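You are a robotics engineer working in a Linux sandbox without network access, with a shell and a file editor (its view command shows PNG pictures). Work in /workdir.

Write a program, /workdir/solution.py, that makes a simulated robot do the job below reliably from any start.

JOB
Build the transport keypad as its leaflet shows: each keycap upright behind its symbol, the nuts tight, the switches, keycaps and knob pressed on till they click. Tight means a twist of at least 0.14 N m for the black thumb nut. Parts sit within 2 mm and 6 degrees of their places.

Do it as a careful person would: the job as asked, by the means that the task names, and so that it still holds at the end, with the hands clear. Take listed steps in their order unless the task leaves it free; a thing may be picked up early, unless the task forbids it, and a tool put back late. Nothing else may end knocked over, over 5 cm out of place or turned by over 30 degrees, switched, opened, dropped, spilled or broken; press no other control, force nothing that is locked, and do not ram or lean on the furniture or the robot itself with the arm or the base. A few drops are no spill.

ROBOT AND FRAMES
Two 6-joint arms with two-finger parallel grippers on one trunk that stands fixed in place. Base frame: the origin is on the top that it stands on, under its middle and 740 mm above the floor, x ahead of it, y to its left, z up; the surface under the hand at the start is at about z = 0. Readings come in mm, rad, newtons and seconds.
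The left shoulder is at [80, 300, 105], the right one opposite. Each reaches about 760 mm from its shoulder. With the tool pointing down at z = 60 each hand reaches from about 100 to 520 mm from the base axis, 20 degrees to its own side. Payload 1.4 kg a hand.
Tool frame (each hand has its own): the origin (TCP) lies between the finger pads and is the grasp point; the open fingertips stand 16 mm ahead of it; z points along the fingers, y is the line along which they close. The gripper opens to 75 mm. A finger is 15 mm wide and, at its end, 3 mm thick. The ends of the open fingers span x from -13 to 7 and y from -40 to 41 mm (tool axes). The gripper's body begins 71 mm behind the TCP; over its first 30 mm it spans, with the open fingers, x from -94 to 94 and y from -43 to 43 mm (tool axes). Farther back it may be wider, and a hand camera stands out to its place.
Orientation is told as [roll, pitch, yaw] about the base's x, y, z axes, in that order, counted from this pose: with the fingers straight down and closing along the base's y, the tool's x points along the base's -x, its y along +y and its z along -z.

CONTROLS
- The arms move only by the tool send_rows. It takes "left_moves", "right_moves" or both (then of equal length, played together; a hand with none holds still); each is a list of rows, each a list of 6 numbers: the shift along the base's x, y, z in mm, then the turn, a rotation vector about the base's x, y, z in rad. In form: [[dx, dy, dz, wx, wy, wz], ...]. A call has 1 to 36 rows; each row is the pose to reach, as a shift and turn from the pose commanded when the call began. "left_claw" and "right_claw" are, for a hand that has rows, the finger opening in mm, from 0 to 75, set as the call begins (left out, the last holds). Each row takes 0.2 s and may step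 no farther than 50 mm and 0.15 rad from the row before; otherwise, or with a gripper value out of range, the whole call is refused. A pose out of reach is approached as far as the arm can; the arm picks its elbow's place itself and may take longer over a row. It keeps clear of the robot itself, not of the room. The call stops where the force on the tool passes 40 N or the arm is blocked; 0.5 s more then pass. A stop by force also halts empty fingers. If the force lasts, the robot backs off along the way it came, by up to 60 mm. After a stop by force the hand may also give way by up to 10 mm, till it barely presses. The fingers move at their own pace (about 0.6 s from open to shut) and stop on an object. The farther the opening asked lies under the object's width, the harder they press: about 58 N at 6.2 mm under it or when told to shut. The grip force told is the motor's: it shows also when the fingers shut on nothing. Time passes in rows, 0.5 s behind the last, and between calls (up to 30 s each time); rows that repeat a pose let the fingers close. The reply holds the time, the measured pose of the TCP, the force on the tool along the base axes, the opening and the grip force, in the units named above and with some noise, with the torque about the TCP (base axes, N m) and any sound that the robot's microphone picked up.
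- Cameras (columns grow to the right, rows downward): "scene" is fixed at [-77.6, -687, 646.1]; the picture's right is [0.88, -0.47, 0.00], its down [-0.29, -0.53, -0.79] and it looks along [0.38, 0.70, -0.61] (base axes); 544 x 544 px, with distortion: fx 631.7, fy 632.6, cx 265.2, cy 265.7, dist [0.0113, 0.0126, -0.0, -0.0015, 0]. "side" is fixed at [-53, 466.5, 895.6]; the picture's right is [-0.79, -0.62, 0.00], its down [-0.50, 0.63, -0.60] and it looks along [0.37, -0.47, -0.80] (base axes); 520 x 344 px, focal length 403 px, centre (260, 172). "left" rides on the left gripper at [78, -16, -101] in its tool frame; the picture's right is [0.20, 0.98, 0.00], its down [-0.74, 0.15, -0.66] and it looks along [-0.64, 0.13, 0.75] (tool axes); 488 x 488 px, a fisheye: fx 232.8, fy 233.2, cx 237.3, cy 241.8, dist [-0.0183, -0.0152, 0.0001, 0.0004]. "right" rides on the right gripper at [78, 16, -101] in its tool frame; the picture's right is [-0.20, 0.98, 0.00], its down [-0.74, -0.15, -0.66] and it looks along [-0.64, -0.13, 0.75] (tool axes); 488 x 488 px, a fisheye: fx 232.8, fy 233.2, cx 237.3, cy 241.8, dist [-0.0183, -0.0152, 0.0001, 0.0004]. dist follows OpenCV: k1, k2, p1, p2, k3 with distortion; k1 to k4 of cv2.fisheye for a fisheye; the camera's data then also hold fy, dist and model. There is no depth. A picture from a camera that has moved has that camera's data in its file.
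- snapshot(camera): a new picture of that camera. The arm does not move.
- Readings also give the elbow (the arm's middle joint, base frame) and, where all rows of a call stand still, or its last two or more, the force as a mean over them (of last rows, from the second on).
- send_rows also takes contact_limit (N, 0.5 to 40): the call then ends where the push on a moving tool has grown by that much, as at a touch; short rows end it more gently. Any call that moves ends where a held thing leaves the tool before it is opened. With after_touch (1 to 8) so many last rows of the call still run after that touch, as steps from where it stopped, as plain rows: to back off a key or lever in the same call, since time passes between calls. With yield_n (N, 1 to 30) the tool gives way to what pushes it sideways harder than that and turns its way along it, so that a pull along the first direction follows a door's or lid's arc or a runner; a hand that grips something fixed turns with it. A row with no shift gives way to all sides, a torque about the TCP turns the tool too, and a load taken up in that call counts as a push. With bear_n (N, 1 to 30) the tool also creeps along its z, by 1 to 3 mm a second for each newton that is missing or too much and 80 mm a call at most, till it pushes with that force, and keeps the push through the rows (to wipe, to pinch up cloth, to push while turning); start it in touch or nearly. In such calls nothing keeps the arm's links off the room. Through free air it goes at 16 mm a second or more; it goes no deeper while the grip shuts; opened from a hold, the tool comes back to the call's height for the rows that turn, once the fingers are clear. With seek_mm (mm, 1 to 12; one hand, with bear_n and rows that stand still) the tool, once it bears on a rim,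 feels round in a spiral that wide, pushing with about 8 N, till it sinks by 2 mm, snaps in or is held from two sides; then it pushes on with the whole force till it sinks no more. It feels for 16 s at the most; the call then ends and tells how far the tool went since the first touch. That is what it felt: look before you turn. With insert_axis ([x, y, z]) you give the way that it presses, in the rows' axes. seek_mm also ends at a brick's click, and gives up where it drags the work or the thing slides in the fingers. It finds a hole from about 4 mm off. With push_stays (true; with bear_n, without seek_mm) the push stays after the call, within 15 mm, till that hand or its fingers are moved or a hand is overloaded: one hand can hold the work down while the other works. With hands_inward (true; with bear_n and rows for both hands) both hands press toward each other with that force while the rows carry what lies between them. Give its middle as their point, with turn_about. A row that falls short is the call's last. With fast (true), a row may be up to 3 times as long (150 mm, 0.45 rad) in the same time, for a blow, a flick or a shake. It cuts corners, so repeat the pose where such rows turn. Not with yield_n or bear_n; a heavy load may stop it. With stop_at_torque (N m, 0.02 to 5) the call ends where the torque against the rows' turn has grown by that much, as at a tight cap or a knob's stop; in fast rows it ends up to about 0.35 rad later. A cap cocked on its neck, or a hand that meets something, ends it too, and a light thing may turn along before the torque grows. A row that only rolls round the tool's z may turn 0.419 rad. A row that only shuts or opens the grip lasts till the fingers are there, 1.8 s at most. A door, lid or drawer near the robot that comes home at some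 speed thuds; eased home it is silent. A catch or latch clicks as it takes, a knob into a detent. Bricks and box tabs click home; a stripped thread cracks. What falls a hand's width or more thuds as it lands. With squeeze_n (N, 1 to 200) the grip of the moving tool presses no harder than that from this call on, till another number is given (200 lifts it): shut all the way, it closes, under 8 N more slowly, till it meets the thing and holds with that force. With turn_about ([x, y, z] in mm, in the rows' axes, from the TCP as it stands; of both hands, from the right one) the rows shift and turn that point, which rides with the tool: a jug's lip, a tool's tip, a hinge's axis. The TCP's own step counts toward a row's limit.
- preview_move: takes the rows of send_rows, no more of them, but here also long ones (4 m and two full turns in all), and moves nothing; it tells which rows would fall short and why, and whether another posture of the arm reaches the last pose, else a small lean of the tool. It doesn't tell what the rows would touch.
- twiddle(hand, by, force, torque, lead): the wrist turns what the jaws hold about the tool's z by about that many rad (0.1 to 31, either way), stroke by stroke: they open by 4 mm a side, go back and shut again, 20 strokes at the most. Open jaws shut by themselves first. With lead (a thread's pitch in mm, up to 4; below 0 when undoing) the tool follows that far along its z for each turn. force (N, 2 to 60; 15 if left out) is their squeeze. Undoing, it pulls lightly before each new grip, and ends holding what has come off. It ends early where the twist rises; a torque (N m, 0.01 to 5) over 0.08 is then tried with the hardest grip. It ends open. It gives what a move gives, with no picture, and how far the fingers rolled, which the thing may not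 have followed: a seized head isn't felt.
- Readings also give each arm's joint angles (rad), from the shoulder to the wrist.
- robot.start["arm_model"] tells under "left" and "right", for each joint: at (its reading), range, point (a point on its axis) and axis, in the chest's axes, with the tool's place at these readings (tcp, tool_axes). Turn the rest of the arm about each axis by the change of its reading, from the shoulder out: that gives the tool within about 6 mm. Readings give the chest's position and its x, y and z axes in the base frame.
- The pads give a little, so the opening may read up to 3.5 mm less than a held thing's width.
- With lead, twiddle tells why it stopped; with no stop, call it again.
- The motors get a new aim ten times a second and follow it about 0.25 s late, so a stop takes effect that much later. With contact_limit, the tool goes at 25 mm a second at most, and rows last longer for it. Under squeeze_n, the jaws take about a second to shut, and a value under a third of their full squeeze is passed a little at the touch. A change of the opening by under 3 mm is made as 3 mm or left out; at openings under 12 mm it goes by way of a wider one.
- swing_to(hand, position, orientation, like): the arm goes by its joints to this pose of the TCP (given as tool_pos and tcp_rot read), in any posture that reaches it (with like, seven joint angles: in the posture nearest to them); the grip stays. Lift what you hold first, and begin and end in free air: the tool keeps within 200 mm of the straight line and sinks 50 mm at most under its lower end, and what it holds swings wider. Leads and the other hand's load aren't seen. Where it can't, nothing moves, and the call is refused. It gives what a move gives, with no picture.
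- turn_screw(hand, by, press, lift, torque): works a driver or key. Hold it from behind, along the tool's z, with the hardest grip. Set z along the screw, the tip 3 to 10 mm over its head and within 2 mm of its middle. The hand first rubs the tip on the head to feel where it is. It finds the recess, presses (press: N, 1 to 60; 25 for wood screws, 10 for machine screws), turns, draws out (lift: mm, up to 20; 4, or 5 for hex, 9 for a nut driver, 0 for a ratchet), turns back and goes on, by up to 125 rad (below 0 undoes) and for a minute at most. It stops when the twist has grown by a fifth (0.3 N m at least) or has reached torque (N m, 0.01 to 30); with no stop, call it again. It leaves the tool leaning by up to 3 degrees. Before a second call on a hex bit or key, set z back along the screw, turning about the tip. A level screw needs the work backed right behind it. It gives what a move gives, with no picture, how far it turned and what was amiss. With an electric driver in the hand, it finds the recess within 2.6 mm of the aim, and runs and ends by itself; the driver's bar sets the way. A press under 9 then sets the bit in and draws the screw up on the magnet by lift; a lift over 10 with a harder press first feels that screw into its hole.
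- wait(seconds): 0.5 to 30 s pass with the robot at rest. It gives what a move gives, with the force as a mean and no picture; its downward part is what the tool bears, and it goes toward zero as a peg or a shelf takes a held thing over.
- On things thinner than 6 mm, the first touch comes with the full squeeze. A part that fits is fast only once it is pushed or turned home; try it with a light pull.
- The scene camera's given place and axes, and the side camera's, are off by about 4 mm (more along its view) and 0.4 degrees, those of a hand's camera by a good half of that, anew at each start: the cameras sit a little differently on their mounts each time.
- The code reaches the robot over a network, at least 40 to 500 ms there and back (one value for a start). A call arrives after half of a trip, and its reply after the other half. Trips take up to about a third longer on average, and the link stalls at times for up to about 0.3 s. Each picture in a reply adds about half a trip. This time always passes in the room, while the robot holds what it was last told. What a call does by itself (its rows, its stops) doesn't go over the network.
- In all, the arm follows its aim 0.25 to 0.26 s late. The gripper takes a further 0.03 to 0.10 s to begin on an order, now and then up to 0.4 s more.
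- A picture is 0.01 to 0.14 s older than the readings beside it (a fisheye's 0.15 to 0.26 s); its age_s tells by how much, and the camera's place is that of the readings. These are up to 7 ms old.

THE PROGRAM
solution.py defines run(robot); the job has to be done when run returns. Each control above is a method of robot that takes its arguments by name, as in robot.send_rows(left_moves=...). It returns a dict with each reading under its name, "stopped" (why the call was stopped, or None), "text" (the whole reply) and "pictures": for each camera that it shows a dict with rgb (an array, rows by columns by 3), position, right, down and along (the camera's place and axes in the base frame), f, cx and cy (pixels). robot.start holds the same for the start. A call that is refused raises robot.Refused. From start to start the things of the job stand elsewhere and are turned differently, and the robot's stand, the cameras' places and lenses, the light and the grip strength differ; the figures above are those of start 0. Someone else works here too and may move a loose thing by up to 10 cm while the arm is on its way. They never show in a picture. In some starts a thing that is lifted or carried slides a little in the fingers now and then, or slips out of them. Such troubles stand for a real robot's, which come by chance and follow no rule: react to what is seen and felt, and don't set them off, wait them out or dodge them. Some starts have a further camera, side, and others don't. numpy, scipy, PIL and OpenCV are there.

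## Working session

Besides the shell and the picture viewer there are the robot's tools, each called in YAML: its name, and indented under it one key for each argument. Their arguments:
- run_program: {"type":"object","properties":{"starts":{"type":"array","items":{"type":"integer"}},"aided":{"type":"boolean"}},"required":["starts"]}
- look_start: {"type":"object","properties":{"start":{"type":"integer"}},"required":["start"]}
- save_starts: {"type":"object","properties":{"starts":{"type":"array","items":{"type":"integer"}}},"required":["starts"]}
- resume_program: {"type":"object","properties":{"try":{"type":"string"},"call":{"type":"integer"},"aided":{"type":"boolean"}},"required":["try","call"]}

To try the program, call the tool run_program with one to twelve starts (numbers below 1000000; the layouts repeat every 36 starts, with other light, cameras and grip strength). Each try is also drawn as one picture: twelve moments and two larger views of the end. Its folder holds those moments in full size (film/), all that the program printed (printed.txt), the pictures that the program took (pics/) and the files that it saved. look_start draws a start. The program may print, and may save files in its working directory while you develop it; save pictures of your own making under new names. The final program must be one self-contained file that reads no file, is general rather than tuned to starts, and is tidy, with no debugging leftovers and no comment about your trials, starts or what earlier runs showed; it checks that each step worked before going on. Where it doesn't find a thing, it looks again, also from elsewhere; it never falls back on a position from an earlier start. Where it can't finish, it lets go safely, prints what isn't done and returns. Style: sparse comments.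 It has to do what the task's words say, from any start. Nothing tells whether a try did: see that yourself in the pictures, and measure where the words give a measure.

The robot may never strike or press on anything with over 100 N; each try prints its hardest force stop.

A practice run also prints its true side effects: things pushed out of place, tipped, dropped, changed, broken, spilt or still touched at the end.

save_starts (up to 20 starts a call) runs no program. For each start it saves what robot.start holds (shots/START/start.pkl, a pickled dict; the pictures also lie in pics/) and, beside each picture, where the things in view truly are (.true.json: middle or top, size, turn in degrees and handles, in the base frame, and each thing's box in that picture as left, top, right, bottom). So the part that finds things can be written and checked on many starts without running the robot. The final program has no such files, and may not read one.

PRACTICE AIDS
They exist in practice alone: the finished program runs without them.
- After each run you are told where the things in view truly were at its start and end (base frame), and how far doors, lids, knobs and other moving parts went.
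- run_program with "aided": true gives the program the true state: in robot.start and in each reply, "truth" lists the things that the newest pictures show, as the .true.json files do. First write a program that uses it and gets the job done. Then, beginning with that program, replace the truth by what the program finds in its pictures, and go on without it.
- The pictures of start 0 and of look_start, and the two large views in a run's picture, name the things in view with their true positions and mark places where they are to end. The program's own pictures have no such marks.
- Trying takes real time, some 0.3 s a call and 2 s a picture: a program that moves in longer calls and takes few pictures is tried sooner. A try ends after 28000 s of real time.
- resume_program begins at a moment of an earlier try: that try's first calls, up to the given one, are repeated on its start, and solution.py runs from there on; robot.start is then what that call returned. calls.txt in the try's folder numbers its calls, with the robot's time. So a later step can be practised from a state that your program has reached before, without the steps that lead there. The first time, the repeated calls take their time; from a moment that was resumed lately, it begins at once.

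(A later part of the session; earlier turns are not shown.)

run_program:
  starts: [500,501,502,503,507,510,511,516,519,520,521,522]

```text
start 500: the program ran to its end; ended at 1557 s after 938 calls; force stops 0; side effects: none; picture: runs/034_start500/film.png
truly, at the start (base frame, mm): keypad base middle [298.0, 81.0, 20.0], turned 13.0 degrees; circuit board middle [446.0, 415.0, 28.0], turned 173.0 degrees; switch plate middle [380.0, 336.0, 19.0], turned -89.0 degrees; black thumb nut middle [396.0, -142.0, 15.0], turned 180.0 degrees; black thumb nut middle [396.0, -202.0, 15.0], turned 180.0 degrees; key switch middle [280.0, 413.0, 16.0], turned -17.0 degrees; key switch middle [291.0, 362.0, 16.0], turned -88.0 degrees; key switch middle [293.0, 306.0, 16.0], turned -88.0 degrees; key switch middle [294.0, 250.0, 16.0], turned -88.0 degrees; key switch middle [211.0, 400.0, 16.0], turned 23.0 degrees; key switch middle [227.0, 318.0, 16.0], turned -40.0 degrees; key switch middle [233.0, 276.0, 16.0], turned -88.0 degrees; grey keycap middle [231.0, -175.0, 13.0], turned -90.0 degrees; blue keycap middle [301.0, -203.0, 13.0], turned -90.0 degrees; green keycap middle [225.0, -274.0, 13.0], turned 67.0 degrees; white keycap middle [301.0, -315.0, 13.0], turned -90.0 degrees
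truly, at the end (base frame, mm): keypad base middle [256.0, 29.0, 20.0], turned 157.0 degrees; circuit board middle [257.0, 30.0, 30.0], turned 157.0 degrees; switch plate middle [256.0, 30.0, 27.0], turned 157.0 degrees; black thumb nut middle [150.0, 73.0, 35.0], turned 143.0 degrees; black thumb nut middle [363.0, -15.0, 35.0], turned 149.0 degrees; key switch middle [336.0, -3.0, 31.0], turned -112.0 degrees; key switch middle [315.0, 5.0, 31.0], turned 157.0 degrees; key switch middle [294.0, 14.0, 31.0], turned -23.0 degrees; key switch middle [273.0, 23.0, 31.0], turned -23.0 degrees; key switch middle [209.0, 50.0, 31.0], turned -113.0 degrees; key switch middle [251.0, 32.0, 31.0], turned -23.0 degrees; key switch middle [230.0, 41.0, 31.0], turned -23.0 degrees; grey keycap middle [336.0, -3.0, 41.0], turned 157.0 degrees; blue keycap middle [315.0, 5.0, 41.0], turned 157.0 degrees; green keycap middle [294.0, 14.0, 41.0], turned 157.0 degrees; white keycap middle [273.0, 23.0, 41.0], turned 157.0 degrees
BUILT

start 501: the program ran to its end; ended at 1334 s after 882 calls; force stops 0; side effects: none; picture: runs/034_start501/film.png
truly, at the start (base frame, mm): keypad base middle [258.0, -149.0, 20.0], turned 174.0 degrees; circuit board middle [503.0, 213.0, 25.0], turned -48.0 degrees; switch plate middle [379.0, 167.0, 19.0], turned -90.0 degrees; black thumb nut middle [402.0, -302.0, 15.0], turned 7.0 degrees; black thumb nut middle [415.0, -365.0, 15.0], turned 178.0 degrees; key switch middle [304.0, 241.0, 16.0], turned -136.0 degrees; key switch middle [291.0, 195.0, 16.0], turned -90.0 degrees; key switch middle [291.0, 139.0, 16.0], turned -90.0 degrees; key switch middle [291.0, 83.0, 16.0], turned -90.0 degrees; key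 switch middle [230.0, 203.0, 16.0], turned 56.0 degrees; key switch middle [245.0, 163.0, 16.0], turned 73.0 degrees; key switch middle [231.0, 111.0, 16.0], turned -90.0 degrees; grey keycap middle [232.0, -315.0, 13.0], turned -60.0 degrees; blue keycap middle [323.0, -354.0, 13.0], turned -6.0 degrees; green keycap middle [247.0, -445.0, 13.0], turned -92.0 degrees; white keycap middle [316.0, -476.0, 13.0], turned -92.0 degrees
truly, at the end (base frame, mm): keypad base middle [260.0, -61.0, 20.0], turned 20.0 degrees; circuit board middle [260.0, -60.0, 30.0], turned 20.0 degrees; switch plate middle [259.0, -60.0, 27.0], turned 20.0 degrees; black thumb nut middle [368.0, -22.0, 35.0], turned 22.0 degrees; black thumb nut middle [151.0, -99.0, 35.0], turned -65.0 degrees; key switch middle [177.0, -90.0, 31.0], turned -160.0 degrees; key switch middle [199.0, -82.0, 31.0], turned 20.0 degrees; key switch middle [242.0, -66.0, 31.0], turned -160.0 degrees; key switch middle [220.0, -74.0, 31.0], turned -70.0 degrees; key switch middle [263.0, -59.0, 31.0], turned -160.0 degrees; key switch middle [307.0, -43.0, 31.0], turned 20.0 degrees; key switch middle [285.0, -51.0, 31.0], turned 110.0 degrees; grey keycap middle [177.0, -90.0, 41.0], turned 19.0 degrees; blue keycap middle [199.0, -82.0, 41.0], turned 20.0 degrees; green keycap middle [220.0, -74.0, 41.0], turned 20.0 degrees; white keycap middle [242.0, -66.0, 41.0], turned 20.0 degrees
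BUILT

start 502: the program ran to its end; ended at 2714 s after 946 calls; force stops 14, the hardest at 50 N; side effects: none; picture: runs/034_start502/film.png
truly, at the start (base frame, mm): keypad base middle [324.0, 89.0, 20.0], turned 14.0 degrees; circuit board middle [472.0, 422.0, 26.0], turned 3.0 degrees; switch plate middle [376.0, 385.0, 19.0], turned -93.0 degrees; black thumb nut middle [418.0, -122.0, 15.0], turned 177.0 degrees; black thumb nut middle [416.0, -182.0, 15.0], turned 177.0 degrees; key switch middle [292.0, 474.0, 16.0], turned -93.0 degrees; key switch middle [289.0, 418.0, 16.0], turned -93.0 degrees; key switch middle [286.0, 362.0, 16.0], turned -93.0 degrees; key switch middle [283.0, 306.0, 16.0], turned -93.0 degrees; key switch middle [249.0, 450.0, 16.0], turned -84.0 degrees; key switch middle [228.0, 393.0, 16.0], turned -93.0 degrees; key switch middle [240.0, 344.0, 16.0], turned 13.0 degrees; grey keycap middle [245.0, -163.0, 13.0], turned 166.0 degrees; blue keycap middle [335.0, -196.0, 13.0], turned -59.0 degrees; green keycap middle [247.0, -260.0, 13.0], turned -93.0 degrees; white keycap middle [315.0, -291.0, 13.0], turned -93.0 degrees
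truly, at the end (base frame, mm): keypad base middle [242.0, 197.0, 20.0], turned 12.0 degrees; circuit board middle [241.0, 197.0, 30.0], turned 12.0 degrees; switch plate middle [241.0, 197.0, 27.0], turned 12.0 degrees; black thumb nut middle [354.0, 222.0, 39.0], turned -148.0 degrees; black thumb nut middle [434.0, -211.0, 15.0], turned -171.0 degrees; key switch middle [291.0, 485.0, 16.0], turned -92.0 degrees; key switch middle [289.0, 429.0, 16.0], turned -92.0 degrees; key switch middle [287.0, 373.0, 16.0], turned -92.0 degrees; key switch middle [285.0, 317.0, 16.0], turned -92.0 degrees; key switch middle [249.0, 460.0, 16.0], turned -83.0 degrees; key switch middle [228.0, 403.0, 16.0], turned -92.0 degrees; key switch middle [242.0, 355.0, 16.0], turned 14.0 degrees; grey keycap middle [265.0, -223.0, 13.0], turned 176.0 degrees; blue keycap middle [358.0, -239.0, 13.0], turned -49.0 degrees; green keycap middle [283.0, -317.0, 13.0], turned -83.0 degrees; white keycap middle [355.0, -336.0, 13.0], turned -82.0 degrees
STUCK dev time limit

start 503: the program ran to its end; ended at 1434 s after 858 calls; force stops 0; side effects: none; picture: runs/034_start503/film.png
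truly, at the start (base frame, mm): keypad base middle [338.0, 67.0, 20.0], turned -175.0 degrees; circuit board middle [500.0, 355.0, 21.0], turned 164.0 degrees; switch plate middle [379.0, 367.0, 19.0], turned -90.0 degrees; black thumb nut middle [398.0, -115.0, 15.0], turned -176.0 degrees; black thumb nut middle [402.0, -175.0, 15.0], turned -176.0 degrees; key switch middle [291.0, 451.0, 16.0], turned -90.0 degrees; key switch middle [309.0, 382.0, 16.0], turned 177.0 degrees; key switch middle [291.0, 339.0, 16.0], turned -90.0 degrees; key switch middle [291.0, 283.0, 16.0], turned -90.0 degrees; key switch middle [231.0, 423.0, 16.0], turned -90.0 degrees; key switch middle [231.0, 367.0, 16.0], turned -90.0 degrees; key switch middle [231.0, 311.0, 16.0], turned -90.0 degrees; grey keycap middle [235.0, -159.0, 13.0], turned -86.0 degrees; blue keycap middle [303.0, -169.0, 13.0], turned -73.0 degrees; green keycap middle [242.0, -271.0, 13.0], turned -86.0 degrees; white keycap middle [314.0, -294.0, 13.0], turned -86.0 degrees
truly, at the end (base frame, mm): keypad base middle [252.0, 32.0, 20.0], turned 159.0 degrees; circuit board middle [252.0, 32.0, 30.0], turned 159.0 degrees; switch plate middle [252.0, 33.0, 27.0], turned 159.0 degrees; black thumb nut middle [359.0, -9.0, 35.0], turned 24.0 degrees; black thumb nut middle [144.0, 73.0, 35.0], turned 154.0 degrees; key switch middle [312.0, 10.0, 31.0], turned -111.0 degrees; key switch middle [333.0, 2.0, 31.0], turned 69.0 degrees; key switch middle [269.0, 26.0, 31.0], turned 159.0 degrees; key switch middle [290.0, 18.0, 31.0], turned -21.0 degrees; key switch middle [247.0, 34.0, 31.0], turned 159.0 degrees; key switch middle [226.0, 43.0, 31.0], turned 159.0 degrees; key switch middle [204.0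, 51.0, 31.0], turned 159.0 degrees; grey keycap middle [333.0, 2.0, 41.0], turned 159.0 degrees; blue keycap middle [312.0, 10.0, 41.0], turned 159.0 degrees; green keycap middle [290.0, 18.0, 41.0], turned 159.0 degrees; white keycap middle [269.0, 26.0, 41.0], turned 159.0 degrees
BUILT

start 507: the program ran to its end; ended at 1620 s after 941 calls; force stops 0; side effects: none; picture: runs/034_start507/film.png
truly, at the start (base frame, mm): keypad base middle [318.0, 105.0, 20.0], turned -170.0 degrees; circuit board middle [450.0, 441.0, 26.0], turned -133.0 degrees; switch plate middle [385.0, 346.0, 19.0], turned -90.0 degrees; black thumb nut middle [407.0, -132.0, 15.0], turned -178.0 degrees; black thumb nut middle [421.0, -192.0, 15.0], turned 178.0 degrees; key switch middle [316.0, 411.0, 16.0], turned -28.0 degrees; key switch middle [296.0, 358.0, 16.0], turned -60.0 degrees; key switch middle [297.0, 318.0, 16.0], turned -91.0 degrees; key switch middle [296.0, 262.0, 16.0], turned -91.0 degrees; key switch middle [238.0, 403.0, 16.0], turned -91.0 degrees; key switch middle [250.0, 365.0, 16.0], turned 34.0 degrees; key switch middle [245.0, 311.0, 16.0], turned 145.0 degrees; grey keycap middle [257.0, -160.0, 13.0], turned -92.0 degrees; blue keycap middle [315.0, -202.0, 13.0], turned -140.0 degrees; green keycap middle [244.0, -286.0, 13.0], turned 142.0 degrees; white keycap middle [322.0, -303.0, 13.0], turned -92.0 degrees
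truly, at the end (base frame, mm): keypad base middle [254.0, 31.0, 20.0], turned 150.0 degrees; circuit board middle [254.0, 31.0, 30.0], turned 150.0 degrees; switch plate middle [255.0, 31.0, 27.0], turned 150.0 degrees; black thumb nut middle [155.0, 88.0, 35.0], turned 28.0 degrees; black thumb nut middle [354.0, -27.0, 35.0], turned 129.0 degrees; key switch middle [330.0, -13.0, 31.0], turned -30.0 degrees; key switch middle [271.0, 22.0, 31.0], turned -30.0 degrees; key switch middle [211.0, 56.0, 31.0], turned 150.0 degrees; key switch middle [310.0, -1.0, 31.0], turned -30.0 degrees; key switch middle [291.0, 10.0, 31.0], turned 150.0 degrees; key switch middle [251.0, 33.0, 31.0], turned 60.0 degrees; key switch middle [231.0, 45.0, 31.0], turned 60.0 degrees; grey keycap middle [330.0, -13.0, 41.0], turned 150.0 degrees; blue keycap middle [310.0, -1.0, 41.0], turned 150.0 degrees; green keycap middle [291.0, 10.0, 41.0], turned 150.0 degrees; white keycap middle [271.0, 22.0, 40.0], turned 60.0 degrees
BUILT

start 510: the program ran to its end; ended at 1484 s after 915 calls; force stops 0; side effects: none; picture: runs/034_start510/film.png
truly, at the start (base frame, mm): keypad base middle [241.0, -171.0, 20.0], turned -46.0 degrees; circuit board middle [451.0, 203.0, 25.0], turned 179.0 degrees; switch plate middle [328.0, 117.0, 19.0], turned -90.0 degrees; black thumb nut middle [365.0, -377.0, 15.0], turned -117.0 degrees; black thumb nut middle [367.0, -429.0, 15.0], turned 176.0 degrees; key switch middle [241.0, 201.0, 16.0], turned -90.0 degrees; key switch middle [233.0, 130.0, 16.0], turned -134.0 degrees; key switch middle [241.0, 89.0, 16.0], turned -90.0 degrees; key switch middle [241.0, 33.0, 16.0], turned -90.0 degrees; key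 switch middle [181.0, 173.0, 16.0], turned -90.0 degrees; key switch middle [181.0, 117.0, 16.0], turned -90.0 degrees; key switch middle [164.0, 49.0, 16.0], turned 88.0 degrees; grey keycap middle [192.0, -409.0, 13.0], turned 101.0 degrees; blue keycap middle [272.0, -425.0, 13.0], turned -94.0 degrees; green keycap middle [197.0, -504.0, 13.0], turned -94.0 degrees; white keycap middle [265.0, -536.0, 13.0], turned -94.0 degrees
truly, at the end (base frame, mm): keypad base middle [215.0, -97.0, 20.0], turned 10.0 degrees; circuit board middle [214.0, -96.0, 30.0], turned 10.0 degrees; switch plate middle [215.0, -97.0, 27.0], turned 10.0 degrees; black thumb nut middle [328.0, -77.0, 35.0], turned -84.0 degrees; black thumb nut middle [102.0, -117.0, 35.0], turned -108.0 degrees; key switch middle [198.0, -100.0, 31.0], turned 11.0 degrees; key switch middle [152.0, -108.0, 31.0], turned 10.0 degrees; key switch middle [130.0, -112.0, 31.0], turned 10.0 degrees; key switch middle [175.0, -104.0, 31.0], turned -81.0 degrees; key switch middle [243.0, -92.0, 31.0], turned 100.0 degrees; key switch middle [266.0, -88.0, 31.0], turned 100.0 degrees; key switch middle [220.0, -96.0, 31.0], turned 10.0 degrees; grey keycap middle [130.0, -112.0, 41.0], turned 10.0 degrees; blue keycap middle [152.0, -108.0, 41.0], turned 10.0 degrees; green keycap middle [175.0, -104.0, 41.0], turned 10.0 degrees; white keycap middle [198.0, -100.0, 41.0], turned -80.0 degrees
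BUILT

start 511: the program ran to its end; ended at 1386 s after 862 calls; force stops 0; side effects: none; picture: runs/034_start511/film.png
truly, at the start (base frame, mm): keypad base middle [359.0, 35.0, 20.0], turned -8.0 degrees; circuit board middle [338.0, 379.0, 26.0], turned -88.0 degrees; switch plate middle [377.0, 372.0, 19.0], turned -87.0 degrees; black thumb nut middle [404.0, -161.0, 15.0], turned 146.0 degrees; black thumb nut middle [410.0, -207.0, 15.0], turned 176.0 degrees; key switch middle [284.0, 451.0, 16.0], turned -87.0 degrees; key switch middle [288.0, 395.0, 16.0], turned -87.0 degrees; key switch middle [291.0, 339.0, 16.0], turned -87.0 degrees; key switch middle [294.0, 284.0, 16.0], turned -87.0 degrees; key switch middle [226.0, 420.0, 16.0], turned -87.0 degrees; key switch middle [229.0, 364.0, 16.0], turned -87.0 degrees; key switch middle [250.0, 324.0, 16.0], turned 62.0 degrees; grey keycap middle [247.0, -170.0, 13.0], turned -94.0 degrees; blue keycap middle [315.0, -203.0, 13.0], turned -94.0 degrees; green keycap middle [240.0, -282.0, 13.0], turned -94.0 degrees; white keycap middle [308.0, -314.0, 13.0], turned -94.0 degrees
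truly, at the end (base frame, mm): keypad base middle [187.0, -19.0, 20.0], turned -130.0 degrees; circuit board middle [187.0, -19.0, 30.0], turned -129.0 degrees; switch plate middle [188.0, -19.0, 27.0], turned -129.0 degrees; black thumb nut middle [114.0, -108.0, 35.0], turned 53.0 degrees; black thumb nut middle [260.0, 70.0, 35.0], turned 39.0 degrees; key switch middle [243.0, 48.0, 31.0], turned 141.0 degrees; key switch middle [214.0, 13.0, 31.0], turned 51.0 degrees; key switch middle [170.0, -40.0, 31.0], turned 50.0 degrees; key switch middle [228.0, 31.0, 31.0], turned -129.0 degrees; key switch middle [155.0, -58.0, 31.0], turned 50.0 degrees; key switch middle [199.0, -5.0, 31.0], turned 51.0 degrees; key switch middle [185.0, -23.0, 31.0], turned -130.0 degrees; grey keycap middle [243.0, 48.0, 41.0], turned -129.0 degrees; blue keycap middle [228.0, 31.0, 41.0], turned -129.0 degrees; green keycap middle [214.0, 13.0, 41.0], turned -130.0 degrees; white keycap middle [199.0, -5.0, 40.0], turned 51.0 degrees
BUILT

start 516: the program ran to its end; ended at 1749 s after 981 calls; force stops 1, the hardest at 40 N; side effects: none; picture: runs/034_start516/film.png
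truly, at the start (base frame, mm): keypad base middle [290.0, 132.0, 20.0], turned -154.0 degrees; circuit board middle [466.0, 629.0, 23.0], turned 50.0 degrees; switch plate middle [378.0, 516.0, 19.0], turned -94.0 degrees; black thumb nut middle [421.0, -33.0, 15.0], turned -180.0 degrees; black thumb nut middle [421.0, -93.0, 15.0], turned 180.0 degrees; key switch middle [296.0, 606.0, 16.0], turned -94.0 degrees; key switch middle [305.0, 531.0, 16.0], turned -51.0 degrees; key switch middle [289.0, 494.0, 16.0], turned -94.0 degrees; key switch middle [285.0, 438.0, 16.0], turned -94.0 degrees; key switch middle [234.0, 582.0, 16.0], turned -94.0 degrees; key switch middle [246.0, 540.0, 16.0], turned 63.0 degrees; key switch middle [227.0, 470.0, 16.0], turned -94.0 degrees; grey keycap middle [256.0, -67.0, 13.0], turned -90.0 degrees; blue keycap middle [326.0, -95.0, 13.0], turned -90.0 degrees; green keycap middle [256.0, -179.0, 13.0], turned -90.0 degrees; white keycap middle [326.0, -207.0, 13.0], turned -90.0 degrees
truly, at the end (base frame, mm): keypad base middle [225.0, 89.0, 20.0], turned 8.0 degrees; circuit board middle [225.0, 89.0, 30.0], turned 8.0 degrees; switch plate middle [225.0, 89.0, 27.0], turned 8.0 degrees; black thumb nut middle [111.0, 73.0, 35.0], turned -58.0 degrees; black thumb nut middle [339.0, 105.0, 35.0], turned 116.0 degrees; key switch middle [139.0, 77.0, 31.0], turned 98.0 degrees; key switch middle [162.0, 81.0, 31.0], turned -172.0 degrees; key switch middle [184.0, 84.0, 31.0], turned -172.0 degrees; key switch middle [207.0, 87.0, 31.0], turned -172.0 degrees; key switch middle [253.0, 93.0, 31.0], turned -82.0 degrees; key switch middle [230.0, 90.0, 31.0], turned 98.0 degrees; key switch middle [276.0, 97.0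, 31.0], turned -82.0 degrees; grey keycap middle [139.0, 77.0, 40.0], turned 8.0 degrees; blue keycap middle [162.0, 81.0, 40.0], turned 8.0 degrees; green keycap middle [184.0, 84.0, 40.0], turned 8.0 degrees; white keycap middle [207.0, 87.0, 40.0], turned -172.0 degrees
BUILT

start 519: the program ran to its end; ended at 1655 s after 1074 calls; force stops 0; side effects: none; picture: runs/034_start519/film.png
truly, at the start (base frame, mm): keypad base middle [304.0, 130.0, 20.0], turned -157.0 degrees; circuit board middle [401.0, 593.0, 29.0], turned 86.0 degrees; switch plate middle [371.0, 501.0, 19.0], turned -94.0 degrees; black thumb nut middle [421.0, -33.0, 15.0], turned 180.0 degrees; black thumb nut middle [421.0, -93.0, 15.0], turned 180.0 degrees; key switch middle [289.0, 591.0, 16.0], turned -94.0 degrees; key switch middle [297.0, 551.0, 16.0], turned -133.0 degrees; key switch middle [299.0, 468.0, 16.0], turned -59.0 degrees; key switch middle [285.0, 434.0, 16.0], turned 65.0 degrees; key switch middle [227.0, 566.0, 16.0], turned -94.0 degrees; key switch middle [223.0, 511.0, 16.0], turned -94.0 degrees; key switch middle [218.0, 436.0, 16.0], turned 125.0 degrees; grey keycap middle [256.0, -67.0, 13.0], turned -90.0 degrees; blue keycap middle [326.0, -95.0, 13.0], turned -90.0 degrees; green keycap middle [256.0, -179.0, 13.0], turned -90.0 degrees; white keycap middle [326.0, -207.0, 13.0], turned -90.0 degrees
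truly, at the end (base frame, mm): keypad base middle [230.0, 71.0, 20.0], turned -172.0 degrees; circuit board middle [230.0, 70.0, 30.0], turned -171.0 degrees; switch plate middle [230.0, 71.0, 27.0], turned -171.0 degrees; black thumb nut middle [344.0, 88.0, 35.0], turned -24.0 degrees; black thumb nut middle [116.0, 54.0, 35.0], turned 123.0 degrees; key switch middle [316.0, 84.0, 31.0], turned -82.0 degrees; key switch middle [293.0, 80.0, 31.0], turned -81.0 degrees; key switch middle [270.0, 77.0, 31.0], turned 9.0 degrees; key switch middle [225.0, 70.0, 31.0], turned 9.0 degrees; key switch middle [248.0, 73.0, 31.0], turned -82.0 degrees; key switch middle [202.0, 67.0, 31.0], turned -81.0 degrees; key switch middle [179.0, 63.0, 31.0], turned 8.0 degrees; grey keycap middle [316.0, 84.0, 40.0], turned -171.0 degrees; blue keycap middle [293.0, 80.0, 40.0], turned -172.0 degrees; green keycap middle [270.0, 77.0, 40.0], turned -172.0 degrees; white keycap middle [248.0, 73.0, 40.0], turned -172.0 degrees
BUILT

start 520: the program ran to its end; ended at 1538 s after 965 calls; force stops 0; side effects: none; picture: runs/034_start520/film.png
truly, at the start (base frame, mm): keypad base middle [306.0, 25.0, 20.0], turned -14.0 degrees; circuit board middle [459.0, 333.0, 28.0], turned 14.0 degrees; switch plate middle [374.0, 284.0, 19.0], turned -88.0 degrees; black thumb nut middle [414.0, -227.0, 15.0], turned 176.0 degrees; black thumb nut middle [405.0, -266.0, 15.0], turned 60.0 degrees; key switch middle [283.0, 366.0, 16.0], turned -88.0 degrees; key switch middle [285.0, 310.0, 16.0], turned -88.0 degrees; key switch middle [287.0, 254.0, 16.0], turned -88.0 degrees; key switch middle [293.0, 214.0, 16.0], turned 119.0 degrees; key switch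 middle [210.0, 344.0, 16.0], turned 90.0 degrees; key switch middle [226.0, 280.0, 16.0], turned -88.0 degrees; key switch middle [227.0, 224.0, 16.0], turned -88.0 degrees; grey keycap middle [247.0, -248.0, 13.0], turned -94.0 degrees; blue keycap middle [315.0, -281.0, 13.0], turned -94.0 degrees; green keycap middle [239.0, -360.0, 13.0], turned -94.0 degrees; white keycap middle [306.0, -393.0, 13.0], turned -94.0 degrees
truly, at the end (base frame, mm): keypad base middle [196.0, -38.0, 20.0], turned -138.0 degrees; circuit board middle [197.0, -38.0, 30.0], turned -138.0 degrees; switch plate middle [196.0, -38.0, 27.0], turned -138.0 degrees; black thumb nut middle [111.0, -115.0, 35.0], turned 77.0 degrees; black thumb nut middle [282.0, 39.0, 35.0], turned -96.0 degrees; key switch middle [261.0, 20.0, 31.0], turned -138.0 degrees; key switch middle [209.0, -26.0, 31.0], turned -138.0 degrees; key switch middle [226.0, -11.0, 31.0], turned 42.0 degrees; key switch middle [244.0, 5.0, 31.0], turned 132.0 degrees; key switch middle [158.0, -72.0, 31.0], turned 42.0 degrees; key switch middle [175.0, -57.0, 31.0], turned 42.0 degrees; key switch middle [192.0, -41.0, 31.0], turned 42.0 degrees; grey keycap middle [261.0, 20.0, 40.0], turned -138.0 degrees; blue keycap middle [244.0, 5.0, 40.0], turned -138.0 degrees; green keycap middle [226.0, -11.0, 40.0], turned -138.0 degrees; white keycap middle [209.0, -26.0, 40.0], turned 42.0 degrees
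BUILT

start 521: the program ran to its end; ended at 1188 s after 829 calls; force stops 0; side effects: none; picture: runs/034_start521/film.png
truly, at the start (base frame, mm): keypad base middle [330.0, 35.0, 20.0], turned -15.0 degrees; circuit board middle [455.0, 389.0, 28.0], turned 8.0 degrees; switch plate middle [377.0, 313.0, 19.0], turned -87.0 degrees; black thumb nut middle [397.0, -128.0, 15.0], turned -175.0 degrees; black thumb nut middle [402.0, -187.0, 15.0], turned -175.0 degrees; key switch middle [291.0, 384.0, 16.0], turned 150.0 degrees; key switch middle [288.0, 337.0, 16.0], turned -87.0 degrees; key switch middle [290.0, 281.0, 16.0], turned -87.0 degrees; key switch middle [293.0, 225.0, 16.0], turned -87.0 degrees; key switch middle [219.0, 378.0, 16.0], turned 153.0 degrees; key switch middle [229.0, 306.0, 16.0], turned -87.0 degrees; key switch middle [232.0, 250.0, 16.0], turned -87.0 degrees; grey keycap middle [235.0, -175.0, 13.0], turned -85.0 degrees; blue keycap middle [299.0, -201.0, 13.0], turned -88.0 degrees; green keycap middle [244.0, -287.0, 13.0], turned -85.0 degrees; white keycap middle [307.0, -292.0, 13.0], turned -53.0 degrees
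truly, at the end (base frame, mm): keypad base middle [239.0, 29.0, 20.0], turned -31.0 degrees; circuit board middle [238.0, 29.0, 30.0], turned -31.0 degrees; switch plate middle [239.0, 28.0, 27.0], turned -31.0 degrees; black thumb nut middle [140.0, 88.0, 35.0], turned 56.0 degrees; black thumb nut middle [337.0, -30.0, 35.0], turned 13.0 degrees; key switch middle [165.0, 74.0, 31.0], turned 148.0 degrees; key switch middle [184.0, 62.0, 31.0], turned 149.0 degrees; key switch middle [224.0, 38.0, 31.0], turned -32.0 degrees; key switch middle [204.0, 50.0, 31.0], turned -31.0 degrees; key switch middle [282.0, 2.0, 31.0], turned 149.0 degrees; key switch middle [243.0, 26.0, 31.0], turned -31.0 degrees; key switch middle [263.0, 14.0, 31.0], turned -32.0 degrees; grey keycap middle [165.0, 74.0, 41.0], turned -31.0 degrees; blue keycap middle [184.0, 62.0, 41.0], turned -32.0 degrees; green keycap middle [204.0, 50.0, 41.0], turned -32.0 degrees; white keycap middle [224.0, 38.0, 41.0], turned -31.0 degrees
BUILT

start 522: the program ran to its end; ended at 1491 s after 923 calls; force stops 0; side effects: none; picture: runs/034_start522/film.png
truly, at the start (base frame, mm): keypad base middle [266.0, 55.0, 20.0], turned -12.0 degrees; circuit board middle [416.0, 381.0, 29.0], turned 115.0 degrees; switch plate middle [381.0, 363.0, 19.0], turned -93.0 degrees; black thumb nut middle [412.0, -138.0, 15.0], turned -179.0 degrees; black thumb nut middle [413.0, -198.0, 15.0], turned -179.0 degrees; key switch middle [296.0, 451.0, 16.0], turned -93.0 degrees; key switch middle [294.0, 395.0, 16.0], turned -93.0 degrees; key switch middle [290.0, 320.0, 16.0], turned 140.0 degrees; key switch middle [289.0, 283.0, 16.0], turned -93.0 degrees; key switch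 middle [235.0, 425.0, 16.0], turned -93.0 degrees; key switch middle [233.0, 370.0, 16.0], turned -93.0 degrees; key switch middle [230.0, 314.0, 16.0], turned -93.0 degrees; grey keycap middle [238.0, -183.0, 13.0], turned -9.0 degrees; blue keycap middle [315.0, -182.0, 13.0], turned 77.0 degrees; green keycap middle [249.0, -286.0, 13.0], turned -89.0 degrees; white keycap middle [320.0, -313.0, 13.0], turned -89.0 degrees
truly, at the end (base frame, mm): keypad base middle [255.0, 32.0, 20.0], turned -30.0 degrees; circuit board middle [255.0, 33.0, 30.0], turned -30.0 degrees; switch plate middle [255.0, 33.0, 27.0], turned -30.0 degrees; black thumb nut middle [355.0, -25.0, 35.0], turned 15.0 degrees; black thumb nut middle [155.0, 89.0, 35.0], turned 38.0 degrees; key switch middle [180.0, 76.0, 31.0], turned 150.0 degrees; key switch middle [200.0, 64.0, 31.0], turned 150.0 degrees; key switch middle [240.0, 41.0, 31.0], turned 60.0 degrees; key switch middle [220.0, 53.0, 31.0], turned -30.0 degrees; key switch middle [260.0, 30.0, 31.0], turned 150.0 degrees; key switch middle [300.0, 7.0, 31.0], turned 150.0 degrees; key switch middle [280.0, 19.0, 31.0], turned 150.0 degrees; grey keycap middle [180.0, 76.0, 40.0], turned -30.0 degrees; blue keycap middle [200.0, 64.0, 40.0], turned -30.0 degrees; green keycap middle [220.0, 53.0, 40.0], turned -30.0 degrees; white keycap middle [240.0, 41.0, 40.0], turned -30.0 degrees
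BUILT
```

```bash
cd /workdir; cat st.sh sel.sh; ./st.sh 034 | cut -c1-220 | head -150
```

```text
#!/bin/bash
# st.sh RUN : setbacks per start
for d in runs/$1_start*; do echo ${d#*start} $(grep -h '!!\|STUCK\|CRASH' $d/out.txt | sed 's/; trying again//; s/ t[0-9]*\] !! the//; s/\[//' | cut -c1-60 | tr '\n' ';' | cut -c1-${2:-330}); done
#!/bin/bash
# sel.sh RUN START FROM TO [WIDTH]
awk -F'[][ ]' -v a=$3 -v b=$4 '$2>=a&&$2<=b' /workdir/runs/$1_start$2/out.txt | sed 's/  */ /g; s/ [0-9.]*s$//' | cut -c1-${5:-190}
500 706 yellow slipped out;
501 298 nut is not where it was;
502 171 nut does not go on;183 nut did not stay;188 nut is not where it was;212 nut slipped out;453 t1011] !! no way to move the nut;657 nut slipped out;673 nut slipped out;688 nut slipped out;945 t2709] STUCK dev time l
503 102 plate lies otherwise than thought;
507 643 white slipped out;
510
511 285 nut is not where it was;
516
519
520 42 base lies otherwise than thought;
521
522 524 switch is not where it was;
```

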